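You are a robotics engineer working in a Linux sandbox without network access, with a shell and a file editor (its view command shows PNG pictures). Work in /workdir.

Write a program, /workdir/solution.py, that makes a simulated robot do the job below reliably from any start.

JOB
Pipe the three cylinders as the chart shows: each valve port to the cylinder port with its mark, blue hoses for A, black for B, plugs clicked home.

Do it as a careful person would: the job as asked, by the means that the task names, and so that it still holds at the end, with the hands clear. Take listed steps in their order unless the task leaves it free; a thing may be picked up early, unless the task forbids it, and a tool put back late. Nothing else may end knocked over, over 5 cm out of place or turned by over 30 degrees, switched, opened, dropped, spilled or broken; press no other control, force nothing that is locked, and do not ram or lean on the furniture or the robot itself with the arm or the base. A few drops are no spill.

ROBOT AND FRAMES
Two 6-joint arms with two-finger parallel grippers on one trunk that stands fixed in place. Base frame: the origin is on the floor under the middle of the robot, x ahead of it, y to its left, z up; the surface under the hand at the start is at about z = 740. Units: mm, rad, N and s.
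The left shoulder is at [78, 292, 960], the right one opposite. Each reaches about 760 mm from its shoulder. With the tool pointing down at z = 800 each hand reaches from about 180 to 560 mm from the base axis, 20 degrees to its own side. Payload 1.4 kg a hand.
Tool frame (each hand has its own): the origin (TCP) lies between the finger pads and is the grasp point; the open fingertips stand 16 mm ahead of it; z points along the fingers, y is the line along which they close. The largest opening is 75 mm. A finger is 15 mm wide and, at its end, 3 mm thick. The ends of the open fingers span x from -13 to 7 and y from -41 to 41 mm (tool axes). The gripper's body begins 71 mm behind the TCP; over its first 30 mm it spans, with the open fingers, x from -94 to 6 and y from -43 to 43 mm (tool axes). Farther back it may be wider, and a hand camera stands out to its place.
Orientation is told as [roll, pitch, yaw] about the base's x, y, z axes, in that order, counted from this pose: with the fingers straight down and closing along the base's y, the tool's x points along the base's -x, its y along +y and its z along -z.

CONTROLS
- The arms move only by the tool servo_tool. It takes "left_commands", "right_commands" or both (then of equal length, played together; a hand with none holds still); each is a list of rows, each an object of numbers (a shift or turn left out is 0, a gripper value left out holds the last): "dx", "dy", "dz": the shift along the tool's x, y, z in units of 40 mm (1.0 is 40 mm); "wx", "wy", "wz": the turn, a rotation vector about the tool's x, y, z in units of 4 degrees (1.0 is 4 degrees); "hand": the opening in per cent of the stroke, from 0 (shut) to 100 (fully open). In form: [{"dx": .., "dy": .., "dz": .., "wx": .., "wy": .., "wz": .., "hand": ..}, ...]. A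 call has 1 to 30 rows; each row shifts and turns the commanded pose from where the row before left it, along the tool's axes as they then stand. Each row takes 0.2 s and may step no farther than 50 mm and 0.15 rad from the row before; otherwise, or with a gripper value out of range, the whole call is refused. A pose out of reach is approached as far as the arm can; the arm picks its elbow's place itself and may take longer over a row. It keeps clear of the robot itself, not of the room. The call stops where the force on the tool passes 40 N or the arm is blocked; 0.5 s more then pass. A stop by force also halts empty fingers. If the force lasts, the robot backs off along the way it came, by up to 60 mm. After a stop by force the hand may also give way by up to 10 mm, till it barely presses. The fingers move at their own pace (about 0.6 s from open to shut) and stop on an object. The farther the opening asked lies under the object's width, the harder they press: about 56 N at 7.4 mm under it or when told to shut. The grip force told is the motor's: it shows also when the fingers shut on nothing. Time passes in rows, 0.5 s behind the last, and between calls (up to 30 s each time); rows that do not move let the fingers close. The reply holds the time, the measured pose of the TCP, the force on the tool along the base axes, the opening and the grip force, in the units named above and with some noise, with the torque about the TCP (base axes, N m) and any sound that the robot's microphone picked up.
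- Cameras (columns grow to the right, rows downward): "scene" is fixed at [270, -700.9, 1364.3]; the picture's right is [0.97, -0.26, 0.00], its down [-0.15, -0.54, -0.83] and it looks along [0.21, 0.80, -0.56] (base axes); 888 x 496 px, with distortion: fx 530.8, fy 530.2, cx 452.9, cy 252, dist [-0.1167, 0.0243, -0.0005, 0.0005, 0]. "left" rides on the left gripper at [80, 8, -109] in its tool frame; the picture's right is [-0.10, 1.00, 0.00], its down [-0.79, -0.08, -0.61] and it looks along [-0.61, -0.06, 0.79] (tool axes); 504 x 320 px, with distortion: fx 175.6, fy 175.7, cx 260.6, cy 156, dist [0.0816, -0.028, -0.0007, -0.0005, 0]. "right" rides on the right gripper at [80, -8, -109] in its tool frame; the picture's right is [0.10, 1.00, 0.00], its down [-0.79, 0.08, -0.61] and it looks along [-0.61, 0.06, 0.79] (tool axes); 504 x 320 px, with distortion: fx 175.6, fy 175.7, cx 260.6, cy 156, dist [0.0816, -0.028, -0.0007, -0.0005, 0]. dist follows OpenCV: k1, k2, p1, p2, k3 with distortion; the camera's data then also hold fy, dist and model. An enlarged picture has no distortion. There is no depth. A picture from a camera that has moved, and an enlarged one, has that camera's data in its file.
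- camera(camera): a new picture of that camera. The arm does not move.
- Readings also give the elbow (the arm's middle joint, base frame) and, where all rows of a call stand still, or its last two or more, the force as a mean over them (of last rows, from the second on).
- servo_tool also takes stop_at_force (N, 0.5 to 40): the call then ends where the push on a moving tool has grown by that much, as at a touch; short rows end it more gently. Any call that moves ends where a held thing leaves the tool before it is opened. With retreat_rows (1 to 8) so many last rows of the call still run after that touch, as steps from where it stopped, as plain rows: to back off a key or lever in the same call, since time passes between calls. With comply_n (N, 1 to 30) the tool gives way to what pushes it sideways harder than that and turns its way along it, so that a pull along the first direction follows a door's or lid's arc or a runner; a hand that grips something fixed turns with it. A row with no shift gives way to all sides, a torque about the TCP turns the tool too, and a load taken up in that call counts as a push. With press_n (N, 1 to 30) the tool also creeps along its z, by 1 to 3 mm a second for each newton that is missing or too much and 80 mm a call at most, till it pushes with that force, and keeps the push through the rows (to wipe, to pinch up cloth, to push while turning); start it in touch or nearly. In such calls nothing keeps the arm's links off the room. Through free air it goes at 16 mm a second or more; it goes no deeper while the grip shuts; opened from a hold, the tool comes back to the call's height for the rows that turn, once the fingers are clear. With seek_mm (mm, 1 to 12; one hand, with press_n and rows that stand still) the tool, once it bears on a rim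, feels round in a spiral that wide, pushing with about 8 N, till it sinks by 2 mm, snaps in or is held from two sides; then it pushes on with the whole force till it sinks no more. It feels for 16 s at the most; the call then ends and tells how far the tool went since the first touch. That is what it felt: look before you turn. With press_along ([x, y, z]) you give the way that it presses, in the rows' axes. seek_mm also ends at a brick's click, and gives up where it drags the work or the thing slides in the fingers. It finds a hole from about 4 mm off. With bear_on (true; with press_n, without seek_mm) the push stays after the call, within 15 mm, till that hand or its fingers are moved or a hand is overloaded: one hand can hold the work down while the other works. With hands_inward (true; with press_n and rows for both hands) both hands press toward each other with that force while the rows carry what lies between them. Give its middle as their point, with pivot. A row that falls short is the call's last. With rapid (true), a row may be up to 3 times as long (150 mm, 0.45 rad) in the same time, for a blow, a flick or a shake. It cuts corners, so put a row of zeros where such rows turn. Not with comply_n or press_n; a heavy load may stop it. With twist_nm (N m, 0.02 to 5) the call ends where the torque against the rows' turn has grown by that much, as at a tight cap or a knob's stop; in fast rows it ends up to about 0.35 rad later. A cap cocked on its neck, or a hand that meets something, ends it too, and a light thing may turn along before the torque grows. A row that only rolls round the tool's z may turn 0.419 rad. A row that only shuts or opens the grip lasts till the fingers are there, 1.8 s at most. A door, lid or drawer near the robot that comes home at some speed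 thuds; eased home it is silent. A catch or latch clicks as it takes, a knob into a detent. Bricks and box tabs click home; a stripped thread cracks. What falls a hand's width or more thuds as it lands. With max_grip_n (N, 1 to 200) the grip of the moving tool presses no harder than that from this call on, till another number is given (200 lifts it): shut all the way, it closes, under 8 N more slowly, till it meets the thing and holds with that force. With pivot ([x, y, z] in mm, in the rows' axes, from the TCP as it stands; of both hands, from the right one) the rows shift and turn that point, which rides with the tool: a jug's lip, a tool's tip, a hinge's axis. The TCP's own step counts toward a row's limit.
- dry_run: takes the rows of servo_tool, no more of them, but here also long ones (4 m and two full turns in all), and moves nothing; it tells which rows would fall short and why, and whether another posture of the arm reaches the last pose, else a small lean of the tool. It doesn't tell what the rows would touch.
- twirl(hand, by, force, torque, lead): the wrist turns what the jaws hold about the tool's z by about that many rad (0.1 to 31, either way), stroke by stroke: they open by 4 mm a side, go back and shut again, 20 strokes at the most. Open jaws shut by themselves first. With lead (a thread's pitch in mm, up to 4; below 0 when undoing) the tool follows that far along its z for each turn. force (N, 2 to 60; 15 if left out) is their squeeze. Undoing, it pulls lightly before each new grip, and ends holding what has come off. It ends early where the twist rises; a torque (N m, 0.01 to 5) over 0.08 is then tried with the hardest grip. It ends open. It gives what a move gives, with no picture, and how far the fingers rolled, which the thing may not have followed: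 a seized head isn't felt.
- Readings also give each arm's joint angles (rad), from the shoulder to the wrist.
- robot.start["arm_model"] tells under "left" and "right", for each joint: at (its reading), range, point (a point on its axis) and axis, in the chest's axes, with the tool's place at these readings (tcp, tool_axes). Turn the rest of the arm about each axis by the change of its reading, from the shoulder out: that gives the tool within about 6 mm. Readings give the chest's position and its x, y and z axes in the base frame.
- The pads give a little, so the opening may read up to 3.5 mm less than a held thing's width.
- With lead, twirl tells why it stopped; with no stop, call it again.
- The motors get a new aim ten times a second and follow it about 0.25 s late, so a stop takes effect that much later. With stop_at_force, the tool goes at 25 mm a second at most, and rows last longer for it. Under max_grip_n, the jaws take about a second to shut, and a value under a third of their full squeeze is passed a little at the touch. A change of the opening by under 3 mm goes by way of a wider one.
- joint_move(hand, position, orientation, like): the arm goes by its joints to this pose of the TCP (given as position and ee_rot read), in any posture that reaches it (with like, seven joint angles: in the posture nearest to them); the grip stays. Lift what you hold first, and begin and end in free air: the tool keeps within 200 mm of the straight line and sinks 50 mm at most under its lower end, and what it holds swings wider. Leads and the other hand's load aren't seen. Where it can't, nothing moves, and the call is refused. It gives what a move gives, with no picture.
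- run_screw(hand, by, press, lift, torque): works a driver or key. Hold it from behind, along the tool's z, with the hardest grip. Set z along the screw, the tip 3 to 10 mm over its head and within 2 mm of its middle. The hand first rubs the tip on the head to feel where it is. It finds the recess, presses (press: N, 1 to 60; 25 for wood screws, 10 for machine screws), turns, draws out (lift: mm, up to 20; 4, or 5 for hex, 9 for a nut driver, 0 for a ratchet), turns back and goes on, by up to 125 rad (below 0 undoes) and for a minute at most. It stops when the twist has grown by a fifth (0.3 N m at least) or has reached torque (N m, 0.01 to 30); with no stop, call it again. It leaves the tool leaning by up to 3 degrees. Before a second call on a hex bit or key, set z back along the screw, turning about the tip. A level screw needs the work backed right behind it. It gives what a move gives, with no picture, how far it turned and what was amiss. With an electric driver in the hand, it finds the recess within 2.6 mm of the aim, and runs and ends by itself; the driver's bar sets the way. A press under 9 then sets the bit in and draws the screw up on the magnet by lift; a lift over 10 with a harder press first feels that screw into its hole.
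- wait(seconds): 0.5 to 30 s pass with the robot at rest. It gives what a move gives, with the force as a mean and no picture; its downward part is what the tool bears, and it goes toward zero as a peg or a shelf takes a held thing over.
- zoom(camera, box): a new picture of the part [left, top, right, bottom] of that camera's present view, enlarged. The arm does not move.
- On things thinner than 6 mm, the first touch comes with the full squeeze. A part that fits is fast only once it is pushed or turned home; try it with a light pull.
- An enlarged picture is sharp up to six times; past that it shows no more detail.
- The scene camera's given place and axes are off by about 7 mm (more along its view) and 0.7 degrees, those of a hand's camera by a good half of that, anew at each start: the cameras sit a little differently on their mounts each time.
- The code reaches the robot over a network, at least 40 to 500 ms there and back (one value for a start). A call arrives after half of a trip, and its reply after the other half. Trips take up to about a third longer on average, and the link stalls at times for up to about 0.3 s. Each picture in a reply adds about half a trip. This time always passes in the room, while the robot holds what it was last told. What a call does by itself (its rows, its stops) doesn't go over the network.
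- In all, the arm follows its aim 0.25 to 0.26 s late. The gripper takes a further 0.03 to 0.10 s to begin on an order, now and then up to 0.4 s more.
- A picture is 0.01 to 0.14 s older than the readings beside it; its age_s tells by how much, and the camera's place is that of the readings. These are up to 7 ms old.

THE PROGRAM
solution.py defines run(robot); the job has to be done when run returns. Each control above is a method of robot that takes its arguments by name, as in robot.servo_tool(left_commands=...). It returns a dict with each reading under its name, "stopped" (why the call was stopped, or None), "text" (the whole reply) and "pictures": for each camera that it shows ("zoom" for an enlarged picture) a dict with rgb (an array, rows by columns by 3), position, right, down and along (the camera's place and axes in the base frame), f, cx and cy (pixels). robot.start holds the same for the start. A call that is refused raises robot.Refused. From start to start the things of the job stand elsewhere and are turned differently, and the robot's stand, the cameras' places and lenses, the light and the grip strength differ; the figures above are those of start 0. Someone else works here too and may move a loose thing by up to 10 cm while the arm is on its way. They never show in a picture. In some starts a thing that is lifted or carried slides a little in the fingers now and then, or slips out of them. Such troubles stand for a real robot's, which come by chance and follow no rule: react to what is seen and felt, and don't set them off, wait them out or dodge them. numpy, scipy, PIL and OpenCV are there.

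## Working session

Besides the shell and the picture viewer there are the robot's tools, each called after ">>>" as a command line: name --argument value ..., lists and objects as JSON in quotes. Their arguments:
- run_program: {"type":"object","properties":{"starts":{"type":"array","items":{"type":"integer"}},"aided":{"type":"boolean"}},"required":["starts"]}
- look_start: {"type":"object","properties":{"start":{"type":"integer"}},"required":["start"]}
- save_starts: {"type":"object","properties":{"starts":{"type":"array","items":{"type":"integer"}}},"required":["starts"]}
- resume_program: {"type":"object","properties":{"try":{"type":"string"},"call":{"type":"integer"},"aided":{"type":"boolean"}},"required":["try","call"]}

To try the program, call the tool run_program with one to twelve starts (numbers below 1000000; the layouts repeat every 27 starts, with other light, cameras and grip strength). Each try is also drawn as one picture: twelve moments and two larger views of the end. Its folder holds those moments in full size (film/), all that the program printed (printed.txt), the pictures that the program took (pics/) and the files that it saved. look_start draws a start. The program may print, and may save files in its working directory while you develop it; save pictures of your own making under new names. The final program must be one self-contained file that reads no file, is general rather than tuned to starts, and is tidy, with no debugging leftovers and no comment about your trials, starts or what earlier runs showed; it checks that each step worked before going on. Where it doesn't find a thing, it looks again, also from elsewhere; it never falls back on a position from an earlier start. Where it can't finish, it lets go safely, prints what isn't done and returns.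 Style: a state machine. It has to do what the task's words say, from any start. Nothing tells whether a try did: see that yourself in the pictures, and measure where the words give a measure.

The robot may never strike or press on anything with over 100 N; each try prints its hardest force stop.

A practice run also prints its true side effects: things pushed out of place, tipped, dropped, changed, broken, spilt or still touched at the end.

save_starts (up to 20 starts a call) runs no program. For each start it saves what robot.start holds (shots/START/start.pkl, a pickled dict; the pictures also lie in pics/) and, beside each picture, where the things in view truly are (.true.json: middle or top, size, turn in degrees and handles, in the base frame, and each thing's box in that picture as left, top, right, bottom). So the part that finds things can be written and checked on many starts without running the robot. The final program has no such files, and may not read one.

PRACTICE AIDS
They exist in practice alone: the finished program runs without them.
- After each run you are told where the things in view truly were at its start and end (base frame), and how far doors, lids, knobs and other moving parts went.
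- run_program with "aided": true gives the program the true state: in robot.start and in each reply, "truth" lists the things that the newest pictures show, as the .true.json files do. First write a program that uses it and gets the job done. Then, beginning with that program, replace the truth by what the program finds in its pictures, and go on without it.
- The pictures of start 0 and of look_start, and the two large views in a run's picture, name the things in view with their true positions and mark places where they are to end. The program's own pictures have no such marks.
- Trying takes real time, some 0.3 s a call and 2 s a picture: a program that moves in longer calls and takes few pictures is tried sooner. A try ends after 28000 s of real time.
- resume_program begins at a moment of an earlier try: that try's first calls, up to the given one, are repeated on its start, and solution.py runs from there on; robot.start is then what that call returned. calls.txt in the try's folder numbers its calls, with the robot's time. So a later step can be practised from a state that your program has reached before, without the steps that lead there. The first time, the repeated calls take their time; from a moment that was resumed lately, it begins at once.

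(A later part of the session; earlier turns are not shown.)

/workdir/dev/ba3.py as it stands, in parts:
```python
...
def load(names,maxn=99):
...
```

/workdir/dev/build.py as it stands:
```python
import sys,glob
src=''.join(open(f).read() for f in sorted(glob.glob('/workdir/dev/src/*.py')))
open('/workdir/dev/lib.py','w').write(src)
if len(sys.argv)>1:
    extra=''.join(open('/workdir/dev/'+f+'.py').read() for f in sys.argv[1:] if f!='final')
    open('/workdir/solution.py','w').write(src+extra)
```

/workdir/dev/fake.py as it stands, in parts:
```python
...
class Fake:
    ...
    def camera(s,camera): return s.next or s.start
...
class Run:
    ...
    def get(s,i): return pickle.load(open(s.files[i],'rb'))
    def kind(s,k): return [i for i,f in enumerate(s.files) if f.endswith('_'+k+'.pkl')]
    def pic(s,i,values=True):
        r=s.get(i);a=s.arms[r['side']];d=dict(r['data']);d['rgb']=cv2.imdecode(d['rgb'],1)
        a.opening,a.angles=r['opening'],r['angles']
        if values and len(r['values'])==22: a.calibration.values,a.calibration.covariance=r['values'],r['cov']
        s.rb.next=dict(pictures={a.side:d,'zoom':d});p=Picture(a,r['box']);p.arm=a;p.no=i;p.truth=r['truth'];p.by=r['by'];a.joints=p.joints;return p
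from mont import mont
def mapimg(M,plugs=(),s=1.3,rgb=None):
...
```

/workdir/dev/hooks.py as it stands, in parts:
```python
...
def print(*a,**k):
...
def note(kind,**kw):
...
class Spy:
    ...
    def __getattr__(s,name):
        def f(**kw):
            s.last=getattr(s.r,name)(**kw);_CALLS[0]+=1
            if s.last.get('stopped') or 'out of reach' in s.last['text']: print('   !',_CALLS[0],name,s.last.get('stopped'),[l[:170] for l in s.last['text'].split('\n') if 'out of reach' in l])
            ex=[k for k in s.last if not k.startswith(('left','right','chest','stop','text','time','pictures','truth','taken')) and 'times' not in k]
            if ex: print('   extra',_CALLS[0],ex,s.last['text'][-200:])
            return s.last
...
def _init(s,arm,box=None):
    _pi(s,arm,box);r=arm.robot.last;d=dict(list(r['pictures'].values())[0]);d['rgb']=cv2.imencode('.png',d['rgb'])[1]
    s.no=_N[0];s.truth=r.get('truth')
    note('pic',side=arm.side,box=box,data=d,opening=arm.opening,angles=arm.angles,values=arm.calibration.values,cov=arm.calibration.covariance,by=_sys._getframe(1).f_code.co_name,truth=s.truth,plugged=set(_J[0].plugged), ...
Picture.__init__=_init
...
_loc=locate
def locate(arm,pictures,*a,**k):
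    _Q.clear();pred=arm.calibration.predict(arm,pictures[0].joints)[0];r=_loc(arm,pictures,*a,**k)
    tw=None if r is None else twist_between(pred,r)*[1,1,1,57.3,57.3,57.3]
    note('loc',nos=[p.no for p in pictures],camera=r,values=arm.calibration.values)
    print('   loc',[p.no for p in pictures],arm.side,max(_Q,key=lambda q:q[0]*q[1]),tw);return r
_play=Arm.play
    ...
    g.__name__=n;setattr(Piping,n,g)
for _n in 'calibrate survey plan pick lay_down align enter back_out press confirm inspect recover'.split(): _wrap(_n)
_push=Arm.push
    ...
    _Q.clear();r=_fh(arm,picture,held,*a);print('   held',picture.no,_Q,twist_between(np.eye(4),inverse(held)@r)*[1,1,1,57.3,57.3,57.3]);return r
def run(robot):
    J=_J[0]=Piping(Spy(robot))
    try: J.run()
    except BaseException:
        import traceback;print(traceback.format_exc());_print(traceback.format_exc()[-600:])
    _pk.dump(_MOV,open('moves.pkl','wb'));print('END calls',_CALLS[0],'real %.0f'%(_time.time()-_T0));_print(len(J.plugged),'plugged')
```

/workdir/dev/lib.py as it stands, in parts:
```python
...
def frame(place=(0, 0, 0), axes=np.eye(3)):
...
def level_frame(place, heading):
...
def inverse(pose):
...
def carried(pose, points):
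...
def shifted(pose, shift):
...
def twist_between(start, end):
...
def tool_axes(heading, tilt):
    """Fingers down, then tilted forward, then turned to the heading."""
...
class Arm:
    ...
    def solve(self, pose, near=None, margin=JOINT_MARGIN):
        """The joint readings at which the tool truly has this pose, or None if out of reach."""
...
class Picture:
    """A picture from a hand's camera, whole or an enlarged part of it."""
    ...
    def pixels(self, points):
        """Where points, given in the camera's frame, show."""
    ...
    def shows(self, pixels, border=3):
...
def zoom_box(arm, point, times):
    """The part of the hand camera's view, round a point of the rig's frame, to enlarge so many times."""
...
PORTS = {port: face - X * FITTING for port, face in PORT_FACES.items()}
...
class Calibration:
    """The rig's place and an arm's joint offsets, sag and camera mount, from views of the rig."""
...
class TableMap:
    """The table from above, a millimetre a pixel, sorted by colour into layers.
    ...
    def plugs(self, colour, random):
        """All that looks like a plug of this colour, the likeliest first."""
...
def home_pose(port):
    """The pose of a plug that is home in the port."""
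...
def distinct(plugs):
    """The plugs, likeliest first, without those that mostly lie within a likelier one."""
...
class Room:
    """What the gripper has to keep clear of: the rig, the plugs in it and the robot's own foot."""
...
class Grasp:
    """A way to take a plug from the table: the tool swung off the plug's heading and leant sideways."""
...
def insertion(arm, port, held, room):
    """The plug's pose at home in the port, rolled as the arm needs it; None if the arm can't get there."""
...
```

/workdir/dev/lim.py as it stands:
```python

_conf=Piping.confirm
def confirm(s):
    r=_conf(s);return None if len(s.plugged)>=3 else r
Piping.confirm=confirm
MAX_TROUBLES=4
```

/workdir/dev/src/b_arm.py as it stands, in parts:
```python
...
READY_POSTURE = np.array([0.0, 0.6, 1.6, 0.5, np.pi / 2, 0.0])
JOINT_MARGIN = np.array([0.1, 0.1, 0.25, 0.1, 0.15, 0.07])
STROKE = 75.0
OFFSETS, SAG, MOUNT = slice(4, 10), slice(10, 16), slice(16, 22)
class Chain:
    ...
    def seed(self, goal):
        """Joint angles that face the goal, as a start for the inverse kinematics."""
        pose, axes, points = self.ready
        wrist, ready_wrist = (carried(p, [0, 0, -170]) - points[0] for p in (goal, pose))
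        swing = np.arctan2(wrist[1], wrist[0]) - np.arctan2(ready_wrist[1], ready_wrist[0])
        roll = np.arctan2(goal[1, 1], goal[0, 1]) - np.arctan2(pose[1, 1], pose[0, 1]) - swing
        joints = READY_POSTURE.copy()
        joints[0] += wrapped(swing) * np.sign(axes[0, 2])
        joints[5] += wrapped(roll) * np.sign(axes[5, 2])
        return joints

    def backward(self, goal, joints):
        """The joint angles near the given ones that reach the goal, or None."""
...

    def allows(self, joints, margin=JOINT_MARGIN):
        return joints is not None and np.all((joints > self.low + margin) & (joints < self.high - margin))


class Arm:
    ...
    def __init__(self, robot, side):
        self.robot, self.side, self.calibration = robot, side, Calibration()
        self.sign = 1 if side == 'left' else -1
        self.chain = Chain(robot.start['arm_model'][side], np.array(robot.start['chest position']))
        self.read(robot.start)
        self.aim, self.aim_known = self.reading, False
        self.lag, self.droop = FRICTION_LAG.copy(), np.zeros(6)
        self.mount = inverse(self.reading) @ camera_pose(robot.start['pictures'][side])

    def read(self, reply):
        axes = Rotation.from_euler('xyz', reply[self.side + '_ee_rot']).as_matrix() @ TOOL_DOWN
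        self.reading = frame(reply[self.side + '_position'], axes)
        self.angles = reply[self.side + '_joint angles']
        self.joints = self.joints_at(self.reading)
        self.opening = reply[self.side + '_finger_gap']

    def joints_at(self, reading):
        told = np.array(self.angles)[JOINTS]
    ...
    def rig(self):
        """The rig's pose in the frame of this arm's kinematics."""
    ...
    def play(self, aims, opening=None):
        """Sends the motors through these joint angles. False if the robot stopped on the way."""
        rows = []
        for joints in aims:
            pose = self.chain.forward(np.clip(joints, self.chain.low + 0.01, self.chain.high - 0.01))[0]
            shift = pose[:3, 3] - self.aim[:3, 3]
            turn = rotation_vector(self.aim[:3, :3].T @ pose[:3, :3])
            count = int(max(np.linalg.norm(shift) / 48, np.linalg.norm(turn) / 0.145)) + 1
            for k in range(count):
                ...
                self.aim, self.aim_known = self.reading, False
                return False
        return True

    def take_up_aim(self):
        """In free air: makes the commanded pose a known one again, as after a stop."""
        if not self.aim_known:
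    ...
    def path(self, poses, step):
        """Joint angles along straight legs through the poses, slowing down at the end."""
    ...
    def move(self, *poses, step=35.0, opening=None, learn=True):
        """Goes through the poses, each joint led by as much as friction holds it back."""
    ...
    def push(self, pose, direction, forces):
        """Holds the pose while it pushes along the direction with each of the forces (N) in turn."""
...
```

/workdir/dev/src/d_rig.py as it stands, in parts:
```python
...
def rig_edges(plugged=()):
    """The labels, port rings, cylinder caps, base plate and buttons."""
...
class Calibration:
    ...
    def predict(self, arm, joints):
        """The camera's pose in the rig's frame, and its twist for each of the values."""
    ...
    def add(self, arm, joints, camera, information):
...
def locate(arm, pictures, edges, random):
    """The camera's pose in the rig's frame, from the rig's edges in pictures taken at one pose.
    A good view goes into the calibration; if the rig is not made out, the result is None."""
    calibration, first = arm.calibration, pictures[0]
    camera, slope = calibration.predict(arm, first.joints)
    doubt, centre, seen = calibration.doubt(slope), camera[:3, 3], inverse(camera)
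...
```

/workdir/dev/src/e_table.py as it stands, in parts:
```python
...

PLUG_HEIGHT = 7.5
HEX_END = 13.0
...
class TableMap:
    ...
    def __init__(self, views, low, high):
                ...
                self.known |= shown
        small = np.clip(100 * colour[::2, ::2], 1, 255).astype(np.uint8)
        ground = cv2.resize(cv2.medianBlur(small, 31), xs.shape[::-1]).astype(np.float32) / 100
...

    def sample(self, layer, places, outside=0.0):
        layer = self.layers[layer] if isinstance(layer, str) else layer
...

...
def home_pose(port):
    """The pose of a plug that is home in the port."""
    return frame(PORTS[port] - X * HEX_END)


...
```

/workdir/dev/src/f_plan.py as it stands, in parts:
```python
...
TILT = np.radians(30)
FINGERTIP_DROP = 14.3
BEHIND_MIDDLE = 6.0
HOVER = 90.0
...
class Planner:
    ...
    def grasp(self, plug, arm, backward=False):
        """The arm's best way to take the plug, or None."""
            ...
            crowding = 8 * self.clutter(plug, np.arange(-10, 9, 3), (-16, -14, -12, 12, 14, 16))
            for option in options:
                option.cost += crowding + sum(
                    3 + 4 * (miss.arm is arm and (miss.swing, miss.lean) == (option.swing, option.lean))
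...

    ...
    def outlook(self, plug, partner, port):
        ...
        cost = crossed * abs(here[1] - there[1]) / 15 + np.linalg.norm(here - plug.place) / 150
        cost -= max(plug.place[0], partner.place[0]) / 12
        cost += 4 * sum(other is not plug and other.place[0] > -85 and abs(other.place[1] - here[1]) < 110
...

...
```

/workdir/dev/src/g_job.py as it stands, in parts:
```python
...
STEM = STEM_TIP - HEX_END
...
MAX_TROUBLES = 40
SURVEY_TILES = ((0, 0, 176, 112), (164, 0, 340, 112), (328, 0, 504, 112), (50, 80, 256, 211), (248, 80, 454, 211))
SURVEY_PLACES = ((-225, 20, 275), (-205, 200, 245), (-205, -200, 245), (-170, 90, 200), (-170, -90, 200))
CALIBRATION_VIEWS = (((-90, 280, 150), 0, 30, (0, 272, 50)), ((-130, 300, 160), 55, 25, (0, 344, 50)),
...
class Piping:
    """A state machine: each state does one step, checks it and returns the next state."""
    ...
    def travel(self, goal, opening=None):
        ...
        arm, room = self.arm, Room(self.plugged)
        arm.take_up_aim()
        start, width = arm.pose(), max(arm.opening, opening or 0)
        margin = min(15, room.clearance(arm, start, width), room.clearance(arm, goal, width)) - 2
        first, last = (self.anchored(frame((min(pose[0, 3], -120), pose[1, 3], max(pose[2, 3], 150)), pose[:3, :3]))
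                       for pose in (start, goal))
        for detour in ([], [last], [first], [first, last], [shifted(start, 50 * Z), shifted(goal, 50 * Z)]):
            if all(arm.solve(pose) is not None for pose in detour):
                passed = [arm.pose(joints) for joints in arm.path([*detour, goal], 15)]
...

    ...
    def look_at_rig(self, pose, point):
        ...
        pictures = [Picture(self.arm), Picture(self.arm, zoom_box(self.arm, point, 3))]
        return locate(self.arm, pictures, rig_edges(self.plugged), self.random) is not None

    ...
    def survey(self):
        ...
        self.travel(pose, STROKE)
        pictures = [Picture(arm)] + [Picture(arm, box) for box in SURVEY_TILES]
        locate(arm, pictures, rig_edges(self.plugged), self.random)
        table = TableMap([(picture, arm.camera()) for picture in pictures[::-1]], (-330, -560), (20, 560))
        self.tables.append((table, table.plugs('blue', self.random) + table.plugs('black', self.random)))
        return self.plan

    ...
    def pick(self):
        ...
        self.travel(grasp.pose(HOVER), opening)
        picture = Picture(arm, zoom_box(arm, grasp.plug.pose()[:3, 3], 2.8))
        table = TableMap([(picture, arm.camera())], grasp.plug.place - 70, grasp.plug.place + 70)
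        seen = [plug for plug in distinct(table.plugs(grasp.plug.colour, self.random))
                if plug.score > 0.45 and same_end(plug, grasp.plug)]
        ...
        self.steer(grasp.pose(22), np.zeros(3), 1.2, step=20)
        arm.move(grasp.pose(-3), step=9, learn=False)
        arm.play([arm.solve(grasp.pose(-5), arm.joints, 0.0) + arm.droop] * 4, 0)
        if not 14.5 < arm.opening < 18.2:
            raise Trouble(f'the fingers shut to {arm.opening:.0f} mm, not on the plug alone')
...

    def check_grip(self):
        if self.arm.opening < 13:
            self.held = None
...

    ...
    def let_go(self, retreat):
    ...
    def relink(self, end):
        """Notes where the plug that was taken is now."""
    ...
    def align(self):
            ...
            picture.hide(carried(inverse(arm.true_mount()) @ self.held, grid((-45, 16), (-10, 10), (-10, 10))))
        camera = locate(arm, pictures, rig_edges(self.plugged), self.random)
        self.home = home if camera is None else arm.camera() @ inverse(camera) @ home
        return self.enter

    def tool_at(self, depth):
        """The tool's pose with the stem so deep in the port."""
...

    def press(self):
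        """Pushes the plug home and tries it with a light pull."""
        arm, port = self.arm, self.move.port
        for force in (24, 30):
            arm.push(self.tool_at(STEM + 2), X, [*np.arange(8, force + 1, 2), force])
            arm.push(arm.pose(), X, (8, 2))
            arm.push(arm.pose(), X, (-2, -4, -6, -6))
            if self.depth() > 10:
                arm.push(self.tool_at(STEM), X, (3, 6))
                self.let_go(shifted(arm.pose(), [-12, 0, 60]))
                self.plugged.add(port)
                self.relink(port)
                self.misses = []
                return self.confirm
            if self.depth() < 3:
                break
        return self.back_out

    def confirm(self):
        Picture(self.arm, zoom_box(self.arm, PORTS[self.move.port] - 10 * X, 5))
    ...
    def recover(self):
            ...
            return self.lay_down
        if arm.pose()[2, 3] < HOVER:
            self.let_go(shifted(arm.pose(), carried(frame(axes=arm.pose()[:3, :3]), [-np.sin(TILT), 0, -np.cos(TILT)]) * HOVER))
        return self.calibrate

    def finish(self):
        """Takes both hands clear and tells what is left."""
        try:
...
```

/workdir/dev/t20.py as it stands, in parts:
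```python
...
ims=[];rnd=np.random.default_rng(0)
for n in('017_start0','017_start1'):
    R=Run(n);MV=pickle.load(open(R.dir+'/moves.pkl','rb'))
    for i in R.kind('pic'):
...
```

View /workdir/v/a.png

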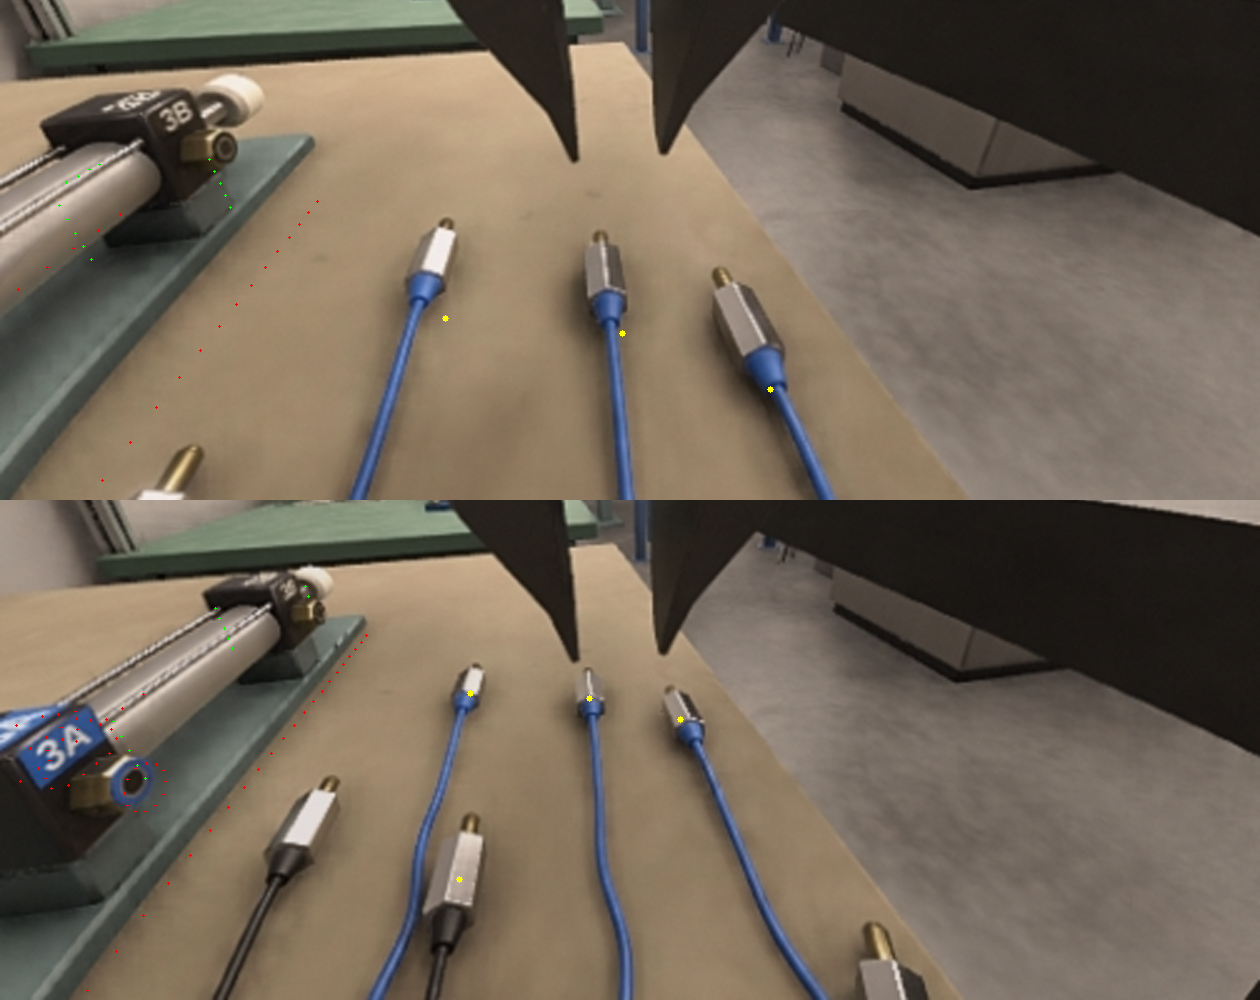

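```bash
cd /workdir/dev; python3 build.py; cat > t21.py <<'E'
from fake import *
for n in('017_start0','017_start1','019_start0'):
    R=Run(n);MV=pickle.load(open(R.dir+'/moves.pkl','rb'));last=None;out=[]
    for i in R.kind('pic'):
        r=R.get(i);p=R.pic(i);a=p.arm;m=[m for m in MV if m['call']<r['call'] and m['side']==a.side]
        if not m: continue
        m=m[-1];q=m['q'] if m['call']!=last else q0
        d=twist_between(a.camera(q),a.camera(p.joints))
        if m['call']!=last: out.append('\n%s %s el%.0f age %.2f:'%(n[-1],r['by'][:5],np.degrees(q[2]),r['data'].get('age_s',-1)))
        out.append('%.1f'%np.linalg.norm(d[:3]));last=m['call'];q0=p.joints
    print(' '.join(out).replace('\n',' | '))
R=Run('017_start0');a=R.arms['left'];print(np.degrees(a.chain.low),np.degrees(a.chain.high))
for ox,oy in((516,50),(466,50),(516,-150),(466,-150)):
  for a in R.arms.values():
    a.calibration.values=Calibration().values.copy();a.calibration.values[:2]=ox,oy;o=[]
    for port in PORTS:
        held=Grasp(a,None).held();h=insertion(a,port,held,Room(set()))
        q=a.solve(home_pose(port)@inverse(held),margin=-1)
        o.append(port[0][0]+port[1]+('+' if h is not None else '-')+('' if q is None else '%.0f/%.0f'%(np.degrees(q[2]),np.degrees(q[3]))))
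    print(ox,oy,a.side,*o)
E
python3 t21.py
```

```text
 | 0 look_ el94 age 0.04: 0.1 0.0  | 0 look_ el117 age 0.03: 0.4 0.5  | 0 look_ el110 age 0.02: 0.7 0.2  | 0 look_ el103 age 0.03: 0.8 0.1  | 0 look_ el77 age 0.03: 0.6 0.1  | 0 calib el114 age 0.05: 1.1  | 0 look_ el92 age 0.03: 0.3 0.0  | 0 look_ el121 age 0.04: 0.4 0.1  | 0 look_ el118 age 0.03: 0.7 0.2  | 0 look_ el118 age 0.04: 0.1 0.2  | 0 look_ el101 age 0.05: 0.5 0.0  | 0 surve el79 age 0.03: 1.1 0.2 0.1 0.0 0.1 0.1  | 0 pick el96 age 0.04: 1.0  | 0 align el115 age 0.04: 0.4 0.1 0.0  | 0 confi el97 age 0.03: 0.6  | 0 surve el71 age 0.04: 0.4 0.1 0.0 0.1 0.1 0.0  | 0 pick el94 age 0.02: 1.2  | 0 align el88 age 0.04: 0.1 0.1 0.0  | 0 confi el72 age 0.05: 0.3  | 0 surve el80 age 0.04: 0.6 0.1 0.0 0.0 0.0 0.1  | 0 pick el23 age 0.03: 0.7  | 0 surve el80 age 0.04: 0.4 0.1 0.0 0.1 0.0 0.0  | 0 pick el111 age 0.03: 0.7  | 0 align el126 age 0.05: 0.9 0.3 0.1  | 0 confi el110 age 0.04: 0.5
 | 1 look_ el93 age 0.05: 0.5 0.2  | 1 look_ el136 age 0.04: 1.0 0.1  | 1 look_ el132 age 0.03: 1.6 0.4  | 1 look_ el134 age 0.05: 0.8 0.1  | 1 look_ el124 age 0.02: 1.0 0.1  | 1 calib el114 age 0.04: 2.5  | 1 look_ el74 age 0.04: 0.5 0.0  | 1 look_ el125 age 0.03: 0.6 0.2  | 1 look_ el118 age 0.05: 0.3 0.3  | 1 look_ el107 age 0.03: 0.8 0.1  | 1 look_ el78 age 0.04: 0.3 0.0  | 1 surve el92 age 0.04: 0.6 0.1 0.1 0.1 0.0 0.0  | 1 pick el57 age 0.03: 0.6  | 1 surve el98 age 0.05: 0.6 0.1 0.1 0.0 0.0 0.0  | 1 pick el117 age 0.02: 0.9  | 1 align el135 age 0.05: 0.8 0.1 0.0  | 1 confi el124 age 0.02: 0.9  | 1 surve el99 age 0.03: 0.7 0.0 0.0 0.1 0.1 0.0  | 1 surve el117 age 0.03: 0.8 0.0 0.0 0.0 0.0 0.0  | 1 pick el133 age 0.02: 1.3  | 1 align el145 age 0.02: 0.9 0.1 0.0  | 1 confi el132 age 0.03: 1.0  | 1 surve el98 age 0.02: 0.9 0.2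 0.1 0.1 0.1 0.0  | 1 pick el145 age 0.04: 1.2  | 1 surve el99 age 0.04: 0.7 0.1 0.0 0.1 0.0 0.0  | 1 pick el143 age 0.02: 1.7  | 1 surve el99 age 0.04: 0.9 0.1 0.0 0.0 0.0 0.1  | 1 pick el46 age 0.04: 0.8
 | 0 look_ el94 age 0.04: 0.5 0.1  | 0 look_ el117 age 0.02: 0.6 0.0  | 0 look_ el110 age 0.02: 0.5 0.1  | 0 look_ el103 age 0.02: 0.7 0.1  | 0 look_ el77 age 0.04: 0.6 0.1  | 0 calib el114 age 0.05: 1.1  | 0 look_ el92 age 0.03: 0.2 0.0  | 0 look_ el121 age 0.04: 0.8 0.8  | 0 look_ el118 age 0.03: 1.1 0.2  | 0 look_ el118 age 0.04: 0.6 0.2  | 0 look_ el101 age 0.04: 0.5 0.0  | 0 surve el23 age 0.03: 0.9 0.2 3.2 0.9  | 0 surve el21 age 0.04: 1.1 0.8 0.1 0.0  | 0 surve el56 age 0.04: 0.7 0.6 2.1 0.1  | 0 surve el76 age 0.05: 0.7 0.1 0.3 0.0  | 0 surve el19 age 0.02: 0.4 1.2 0.7 0.0
[-148.  -88.    2.  -88.    2. -118.] [173. 118. 175.  88. 178. 118.]
516 50 left v1A+104/12 v1B+99/15 v2A+93/19 v2B+85/24 v3A+75/29 v3B+63/36 c1A+113/6 c1B+110/8 c2A+78/34 c2B+34/58 c3A+ c3B-
516 50 right v1A+ v1B+22/58 v2A+52/42 v2B+67/34 v3A+79/27 v3B+88/22 c1A- c1B- c2A+ c2B+55/47 c3A+105/11 c3B+114/6
466 50 left v1A+117/7 v1B+112/10 v2A+106/14 v2B+98/19 v3A+89/24 v3B+78/30 c1A+126/1 c1B+124/3 c2A+94/29 c2B+61/46 c3A+ c3B-
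466 50 right v1A+21/61 v1B+54/44 v2A+70/35 v2B+82/28 v3A+92/22 v3B+101/17 c1A- c1B- c2A+ c2B+74/39 c3A+118/7 c3B+128/1
516 -150 left v1A+59/38 v1B+38/50 v2A+ v2B+ v3A- v3B- c1A+89/21 c1B+110/9 c2A+ c2B- c3A- c3B-
516 -150 right v1A+90/21 v1B+97/16 v2A+103/13 v2B+107/10 v3A+111/8 v3B+113/6 c1A+61/37 c1B+ c2A+70/39 c2B+89/28 c3A+113/6 c3B+99/15
466 -150 left v1A+75/32 v1B+61/40 v2A+39/52 v2B+ v3A+ v3B- c1A+102/17 c1B+123/4 c2A+31/62 c2B- c3A- c3B-
466 -150 right v1A+103/16 v1B+110/12 v2A+116/8 v2B+120/5 v3A+124/3 v3B+126/1 c1A+77/31 c1B+ c2A+87/33 c2B+104/23 c3A+126/1 c3B+112/10
```

```bash
cd /workdir/dev; cat t17.py; cat mont.py; cat > t22.py <<'E'
from fake import *
R=Run('017_start1');rnd=np.random.default_rng(0)
ps=[R.pic(i) for i in range(74,80)];a=ps[0].arm;cam=R.get(80)['camera']
M=TableMap([(p,cam) for p in ps[::-1]],(-330,-560),(20,560))
P=distinct(M.plugs('blue',rnd)+M.plugs('black',rnd))
xs,ys=np.meshgrid(np.arange(-330,20),np.arange(-560,560),indexing='ij');pts=np.dstack([xs,ys,np.full(xs.shape,7.5)]);col=np.zeros(pts.shape,np.float32)
for p in ps:
    px=p.pixels(carried(inverse(cam),pts)).astype(np.float32);sh=p.shows(px,1);col[sh]=cv2.remap(p.rgb,px,None,cv2.INTER_LINEAR)[sh]
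cv2.imwrite('/workdir/v/a.png',np.vstack([mapimg(M,[p for p in P if p.score>.4],1.4),mapimg(M,[],1.4,col[...,::-1]/255)]))
E
python3 t22.py
```

```text
from fake import *
import time
def path_to(M,colour,a,b):
    steps=M.trace(colour,a,500);o=M.outlet(b);best=None
    for n,(st,c,p) in enumerate(steps):
        if n<55: continue
        t=c+((st[:,:2]-o[:2])**2).sum(1)/8
        if best is None or t.min()<best[0]: best=(t.min(),n,t.argmin())
    _,n,k=best;P=[]
    for m in range(n,0,-1): P.append(steps[m][0][k,:2]);k=steps[m][2][k]
    return np.array(P),n*5
if __name__=='__main__':
  ims=[]
  for n in('015_*','016_start1','016_start22','016_start2','016_start13'):
    R=Run(n);l=[R.get(i) for i in R.kind('loc')];l=[x for x in l if len(x['nos'])>2][0]
    ps=[R.pic(i) for i in l['nos'][1:]+l['nos'][:1]];t=time.time()
    M=TableMap([(p,l['camera']) for p in ps],(-320,-520),(20,520));rnd=np.random.default_rng(0)
    P=[p for p in distinct(M.plugs('blue',rnd)+M.plugs('black',rnd)) if p.score>.5];im=mapimg(M,P,1.2);out=[]
    for c in('blue','black'):
        E=[p for p in P if p.colour==c][:8];C=M.link_costs(c,E)
        for i,j,m in best_pairs(C):
            Q,L=path_to(M,c,E[i],E[j]);cv2.polylines(im,[np.array([M.f(q) for q in Q])],False,(0,255,255),1);out.append('%s %.0f m%.0f L%d'%(c[:3],C[i,j],m,L))
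    print(n,np.round([p.score for p in P],2),out,'%.1fs'%(time.time()-t));ims.append(im)
  mont(ims[:3],'/workdir/v/a.png',1)
import sys,cv2,numpy as np
def mont(files,out,cols=2,scale=1.0):
    ims=[cv2.imread(f) if isinstance(f,str) else f for f in files]
    ims=[cv2.resize(i,None,fx=scale,fy=scale,interpolation=cv2.INTER_CUBIC if scale>1 else cv2.INTER_AREA) if scale!=1 else i for i in ims]
    H=max(i.shape[0] for i in ims);W=max(i.shape[1] for i in ims)
    rows=(len(ims)+cols-1)//cols
    M=np.zeros((rows*H,cols*W,3),np.uint8)
    for k,i in enumerate(ims):
        M[(k//cols)*H:(k//cols)*H+i.shape[0],(k%cols)*W:(k%cols)*W+i.shape[1]]=i
        if isinstance(files[k],str): cv2.putText(M,files[k].split('/')[-1][:-4],((k%cols)*W+2,(k//cols)*H+12),0,0.4,(0,255,255),1)
    cv2.imwrite(out,M)
if __name__=='__main__':
    mont(sys.argv[4:],sys.argv[1],int(sys.argv[2]),float(sys.argv[3]))
```

View /workdir/v/a.png

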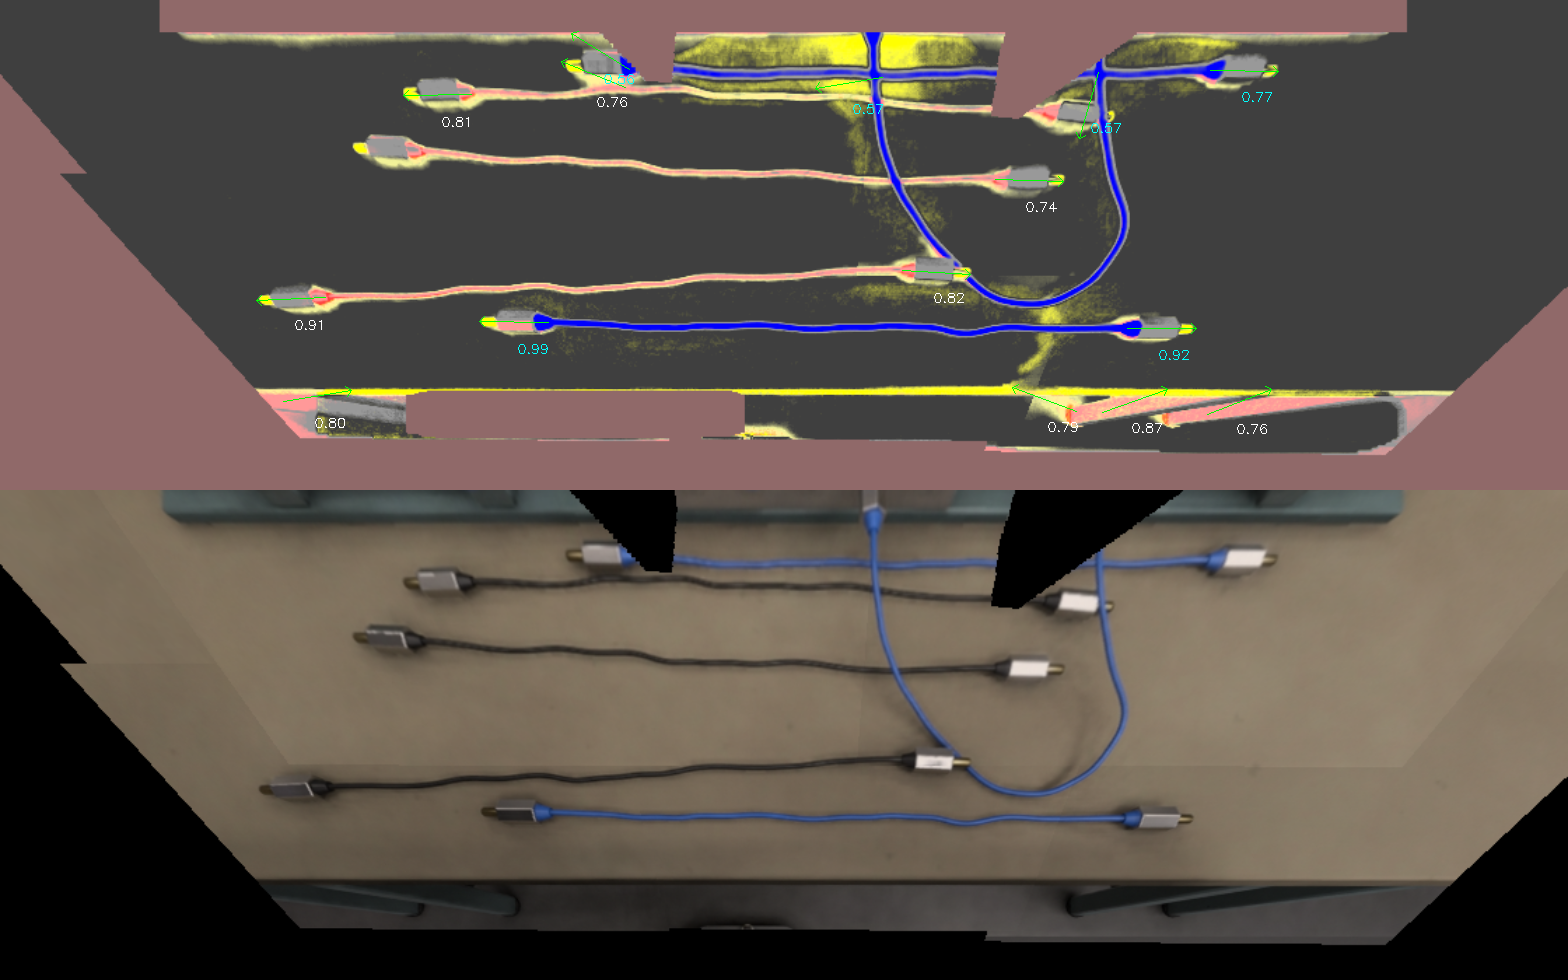

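```bash
cd /workdir/dev; cat > t23.py <<'E'
from fake import *
R=Run('017_start0')
for a in R.arms.values(): a.calibration.values=Calibration().values.copy();a.calibration.values[:3]=0,0,740
a=R.arms['left']
for y in(-100,-50,0,50,100):
  for x in(250,270,290):
    o=[]
    for z in(275,300,325,350,375):
        for t in(.05,.12,.2,.3):
            q=a.solve(frame((x,y,z),tool_axes(0,t)))
            if q is not None: o.append('z%d t%.2f e%.0f w%.0f'%(z,t,np.degrees(q[2]),np.degrees(q[3])));break
    print(x,y,*o,sep=' | ')
for n in range(27):
    import json
    T=json.load(open(glob.glob(f'/workdir/shots/{n}/pics/*scene.true.json')[0]));T=T if isinstance(T,list) else T.get('things',T)
    if n==0: print(T[0],{t['name'] for t in T})
E
python3 t23.py
```

```text
250 | -100
270 | -100
290 | -100
250 | -50
270 | -50
290 | -50
250 | 0 | z275 t0.20 e73 w81
270 | 0 | z275 t0.20 e69 w82
290 | 0 | z275 t0.30 e71 w78
250 | 50 | z275 t0.12 e82 w81 | z300 t0.30 e82 w80
270 | 50 | z275 t0.12 e78 w81 | z300 t0.30 e79 w80
290 | 50 | z275 t0.12 e74 w82 | z300 t0.30 e76 w80
250 | 100 | z275 t0.05 e89 w82 | z300 t0.20 e88 w82
270 | 100 | z275 t0.12 e88 w79 | z300 t0.20 e84 w82
290 | 100 | z275 t0.12 e84 w80 | z300 t0.20 e81 w82
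{'name': 'blue air hose', 'centre': [307.0, 34.0, 743.0], 'corners': [[300.0, -171.0, 748.0], [300.0, -171.0, 748.0], [314.0, 239.0, 748.0], [314.0, 239.0, 748.0]], 'top_z': 748.0, 'box': [349, 250, 373, 401]} {'black hose plug', 'black air hose', 'blue hose plug', 'blue air hose'}
```

```bash
cd /workdir/dev; cp -r src src_bak1; python3 - <<'E'
import re
def sub(f,a,b,n=1):
    s=open(f).read();assert s.count(a)>=1,(f,a);open(f,'w').write(s.replace(a,b) if n==0 else s.replace(a,b,n))
f='src/b_arm.py'
sub(f,"JOINT_MARGIN = np.array([0.1, 0.1, 0.25, 0.1, 0.15, 0.07])","JOINT_MARGIN = np.array([[0.1, 0.1, 0.7, 0.1, 0.15, 0.07], [0.1, 0.1, 0.25, 0.1, 0.15, 0.07]])")
sub(f,"""    def allows(self, joints, margin=JOINT_MARGIN):
        return joints is not None and np.all((joints > self.low + margin) & (joints < self.high - margin))
""","""    def allows(self, joints, margin):
        return np.all(np.array([joints - self.low, self.high - joints]) > margin)
""")
sub(f,"""        self.sign = 1 if side == 'left' else -1
""","""        self.sign = 1 if side == 'left' else -1
        self.correction, self.sounds = np.eye(4), ''
""")
sub(f,"""        self.opening = reply[self.side + '_finger_gap']
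""","""        self.opening = reply[self.side + '_finger_gap']
        self.sounds += str(reply.get('heard', ''))
""")
sub(f,'''kinematics."""
        values = self.calibration.values
        return level_frame(values[:3] + self.chain.start_levers @ values[OFFSETS], values[3])
''','''kinematics, corrected by the last look from nearby."""
        values = self.calibration.values
        return level_frame(values[:3] + self.chain.start_levers @ values[OFFSETS], values[3]) @ self.correction
''')
f='src/d_rig.py'
sub(f,'''    """The camera's pose in the rig's frame, from the rig's edges in pictures taken at one pose.
    A good view goes into the calibration; if the rig is not made out, the result is None."""
    calibration, first = arm.calibration, pictures[0]
''','''    """Finds the camera's pose from the rig's edges in pictures taken at one pose, and corrects the
    arm by it. False if the rig is not made out."""
    calibration, first, arm.correction = arm.calibration, pictures[0], np.eye(4)
''')
sub(f,"""        return None
    calibration.add(arm, first.joints, inverse(seen), information)
    return inverse(seen)
""","""        return False
    calibration.add(arm, first.joints, inverse(seen), information)
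    arm.correction = arm.camera(first.joints) @ seen
    return True
""")
f='src/e_table.py'
sub(f,"PLUG_HEIGHT = 7.5","PLUG_HEIGHT = 8.0")
sub(f,"""        small = np.clip(""","""        self.front = self.front_edge(np.log(colour))
        self.known &= xs > self.front + 2
        colour[~self.known] = 1.0
        small = np.clip(""")
sub(f,"""    def sample(self""",'''    def front_edge(self, colour):
        """The x at which the table ends towards the robot, or the map does."""
        alike = self.known & (np.abs(colour[..., 1]) < 0.4) & (np.abs(colour[..., 0] - colour[..., 2]) < 0.12)
        bare_rows = alike.sum(1) > 0.2 * self.known.sum(1)
        beyond = np.flatnonzero(np.convolve(bare_rows, np.ones(12))[:int(max(-200 - self.low[0], 0))] == 0)
        return self.low[0] + beyond.max(initial=0)

    def sample(self''')
sub(f,"""    return frame(PORTS[port] - X * HEX_END)""","""    return frame(PORTS[port] - X * HEX_END)""")
f='src/f_plan.py'
sub(f,"FINGERTIP_DROP = 14.3","FINGERTIP_DROP = 17.2")
sub(f,"BEHIND_MIDDLE = 6.0","BEHIND_MIDDLE = 6.5")
sub(f,"""            for option in options:
                option.cost += crowding + sum(""","""            stretch = max(-arm.sign * carried(arm.rig(), [*plug.place, 0])[1], 0) / 60
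            for option in options:
                option.cost += crowding + stretch + sum(""")
sub(f,"cost -= max(plug.place[0], partner.place[0]) / 12","cost += np.interp(max(plug.place[0], partner.place[0]), (-280, -90, -25), (35, 22, 0))")
f='src/g_job.py'
s=open(f).read()
a=s.index("SURVEY_TILES =");b=s.index("SURVEY_PLACES")
s=s[:a]+"""SURVEY_TILES = {STROKE: ((0, 0, 176, 112), (164, 0, 340, 112), (328, 0, 504, 112), (172, 84, 348, 196)),
                0: ((60, 84, 250, 205), (270, 84, 460, 205))}
"""+s[b:]
s=s.replace("""        arm.take_up_aim()
        start, width""","""        arm.take_up_aim()
        arm.correction = np.eye(4)
        start, width""")
s=s.replace("""        for detour in ([], [last], [first], [first, last], [shifted(start, 50 * Z), shifted(goal, 50 * Z)]):
""","""        drawn_in = shifted(start, [-25, 40 * arm.sign, 60])
        for detour in ([], [last], [first], [first, last], [shifted(start, 50 * Z), shifted(goal, 50 * Z)], [drawn_in]):
""")
s=s.replace("if all(arm.solve(pose) is not None for pose in detour):","if all(arm.solve(pose, margin=0.05) is not None for pose in detour):")
s=s.replace("rig_edges(self.plugged), self.random) is not None","rig_edges(self.plugged), self.random)")
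s=s.replace("""        pictures = [Picture(arm)] + [Picture(arm, box) for box in SURVEY_TILES]
        locate(arm, pictures, rig_edges(self.plugged), self.random)
        table = TableMap([(picture, arm.camera()) for picture in pictures[::-1]], (-330, -560), (20, 560))
""","""        pictures = [Picture(arm)] + [Picture(arm, box) for box in SURVEY_TILES[STROKE]]
        locate(arm, pictures, rig_edges(self.plugged), self.random)
        arm.play([arm.chain.backward(arm.aim, arm.joints)] * 3, 0)
        pictures += [Picture(arm, box) for box in SURVEY_TILES[0]]
        table = TableMap([(picture, arm.camera(picture.joints)) for picture in pictures[::-1]], (-330, -560), (20, 560))
""")
s=s.replace("""        picture = Picture(arm, zoom_box(arm, grasp.plug.pose()[:3, 3], 2.8))
        table = TableMap([(picture, arm.camera())], grasp.plug.place - 70, grasp.plug.place + 70)
""","""        locate(arm, [Picture(arm)], rig_edges(self.plugged), self.random)
        picture = Picture(arm, zoom_box(arm, grasp.plug.pose()[:3, 3], 2.8))
        table = TableMap([(picture, arm.camera(picture.joints))], grasp.plug.place - 70, grasp.plug.place + 70)
""")
s=s.replace("""        arm.move(grasp.pose(-3), step=9, learn=False)
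        arm.play([arm.solve(grasp.pose(-5), arm.joints, 0.0) + arm.droop] * 4, 0)
        if not 14.5 < arm.opening < 18.2:""","""        arm.move(grasp.pose(-1), step=9, learn=False)
        arm.play([arm.solve(grasp.pose(-2.5), arm.joints, 0.0) + arm.droop] * 4, 0)
        if not 13 < arm.opening < 18.2:""")
s=s.replace("if self.arm.opening < 13:","if self.arm.opening < 12:")
s=s.replace("""        camera = locate(arm, pictures, rig_edges(self.plugged), self.random)
        self.home = home if camera is None else arm.camera() @ inverse(camera) @ home
""","""        locate(arm, pictures, rig_edges(self.plugged), self.random)
        self.home, arm.sounds = home, ''
""")
a=s.index("    def press(self):");b=s.index("    def confirm(self):")
s=s[:a]+'''    def press(self):
        """Pushes the plug, harder each time, until it is heard to snap home."""
        arm = self.arm
        for force in (24, 30, 34):
            arm.push(self.tool_at(STEM + 2), X, [*np.arange(8, force + 1, 2), force])
            arm.push(arm.pose(), X, (8, 2))
            if 'snap' in arm.sounds:
                return self.release
        return self.back_out

    def release(self):
        self.plugged.add(self.move.port)
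        self.relink(self.move.port)
        self.misses = []
        self.let_go(shifted(self.arm.pose(), [-12, 0, 60]))
        return self.confirm

'''+s[b:]
a=s.index("        if arm.pose()[2, 3] < HOVER:");b=s.index("        return self.calibrate\n\n    def finish")
s=s[:a]+"""        if arm.pose()[2, 3] < HOVER:
            pose = arm.pose()
            up = pose[:3, :3] @ [-np.sin(TILT), 0, -np.cos(TILT)]
            retreats = [shifted(pose, HOVER * up + aside) for aside in (0, [-15, 30 * arm.sign, 0], [-40, 70 * arm.sign, 0])]
            self.let_go(next((pose for pose in retreats if arm.solve(pose, margin=0.05) is not None), retreats[0]))
"""+s[b:]
open(f,'w').write(s)
f='hooks.py'
sub(f,"_Q.clear();pred=arm.calibration.predict(arm,pictures[0].joints)[0];r=_loc(arm,pictures,*a,**k)\n","_Q.clear();arm.correction=np.eye(4);pred=arm.calibration.predict(arm,pictures[0].joints)[0];ok=_loc(arm,pictures,*a,**k);r=arm.camera(pictures[0].joints) if ok else None\n")
sub(f,"note('loc',nos=[p.no for p in pictures],camera=r,values=arm.calibration.values)","note('loc',nos=[p.no for p in pictures],camera=r,values=arm.calibration.values,corr=arm.correction)")
sub(f,"print('   loc',[p.no for p in pictures],arm.side,max(_Q,key=lambda q:q[0]*q[1]),tw);return r","print('   loc',pictures[0].no,_sys._getframe(1).f_code.co_name,arm.side,max(_Q,key=lambda q:q[0]*q[1]),tw);return ok")
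sub(f,"values=arm.calibration.values,cov=","corr=arm.correction,values=arm.calibration.values,cov=")
sub(f,"if ex: print('   extra',_CALLS[0],ex,s.last['text'][-200:])","if ex: print('   extra',_CALLS[0],{k:s.last[k] for k in ex})")
sub(f,"name,s.last.get('stopped'),","name,str(s.last.get('stopped'))[:75],")
sub(f,"press confirm","press release confirm")
sub(f,"def run(robot):","""_rel=Piping.release
def release(s):
    a=s.arm;c=Picture(a,zoom_box(a,carried(a.pose()@s.held,5*X),5.5));Picture(a);Picture(a,zoom_box(a,PORTS[s.move.port],2.2));return _rel(s)
if _os.environ.get('X') is None: Piping.release=release
def run(robot):""")
f='fake.py'
sub(f,"        s.rb.next=dict","        a.correction=r.get('corr',np.eye(4))\n        s.rb.next=dict")
E
echo "MAX_TROUBLES=8" > lim.py; python3 build.py hooks lim; python3 - <<'E'
import sys;sys.path.insert(0,'/workdir/dev')
from fake import *
for n,ids in(('017_start1',range(74,80)),('017_start0',range(46,52))):
    R=Run(n);rnd=np.random.default_rng(0)
    ps=[R.pic(i) for i in ids];cam=R.get(ids[-1]+1)['camera']
    M=TableMap([(p,cam) for p in ps[::-1]],(-330,-560),(20,560));print(M.front,[(p.colour[:3],*np.round(p.place).tolist(),round(float(p.score),2)) for p in distinct(M.plugs('blue',rnd)+M.plugs('black',rnd))])
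E
```

```text
-260.0 [('blu', -211.0, 190.0, 0.99), ('blu', -215.0, -267.0, 0.92), ('bla', -194.0, 349.0, 0.9), ('bla', -88.0, 281.0, 0.85), ('bla', -175.0, -107.0, 0.82), ('bla', -49.0, 243.0, 0.82), ('blu', -29.0, 131.0, 0.76), ('blu', -32.0, -326.0, 0.76), ('bla', -109.0, -173.0, 0.74), ('bla', -63.0, -211.0, 0.64), ('blu', -28.0, -71.0, 0.58), ('blu', -27.0, -49.0, 0.57), ('blu', -54.0, -219.0, 0.56), ('bla', -41.0, 104.0, 0.56), ('bla', -193.0, 308.0, 0.54), ('bla', -45.0, 145.0, 0.53)]
-264.0 [('blu', -203.0, 212.0, 0.97), ('blu', -144.0, 179.0, 0.94), ('blu', -219.0, -245.0, 0.92), ('blu', -76.0, 146.0, 0.91), ('bla', -229.0, -106.0, 0.9), ('blu', -173.0, -276.0, 0.9), ('bla', -163.0, 338.0, 0.89), ('bla', -49.0, 244.0, 0.83), ('bla', -84.0, 280.0, 0.83), ('bla', -49.0, -210.0, 0.73), ('bla', -218.0, -70.0, 0.56), ('blu', -107.0, -7.0, 0.55), ('blu', -29.0, -227.0, 0.55), ('blu', -160.0, 172.0, 0.53), ('blu', -102.0, 47.0, 0.52), ('bla', -164.0, 296.0, 0.51), ('bla', -50.0, 202.0, 0.51), ('bla', -88.0, 239.0, 0.51)]
```

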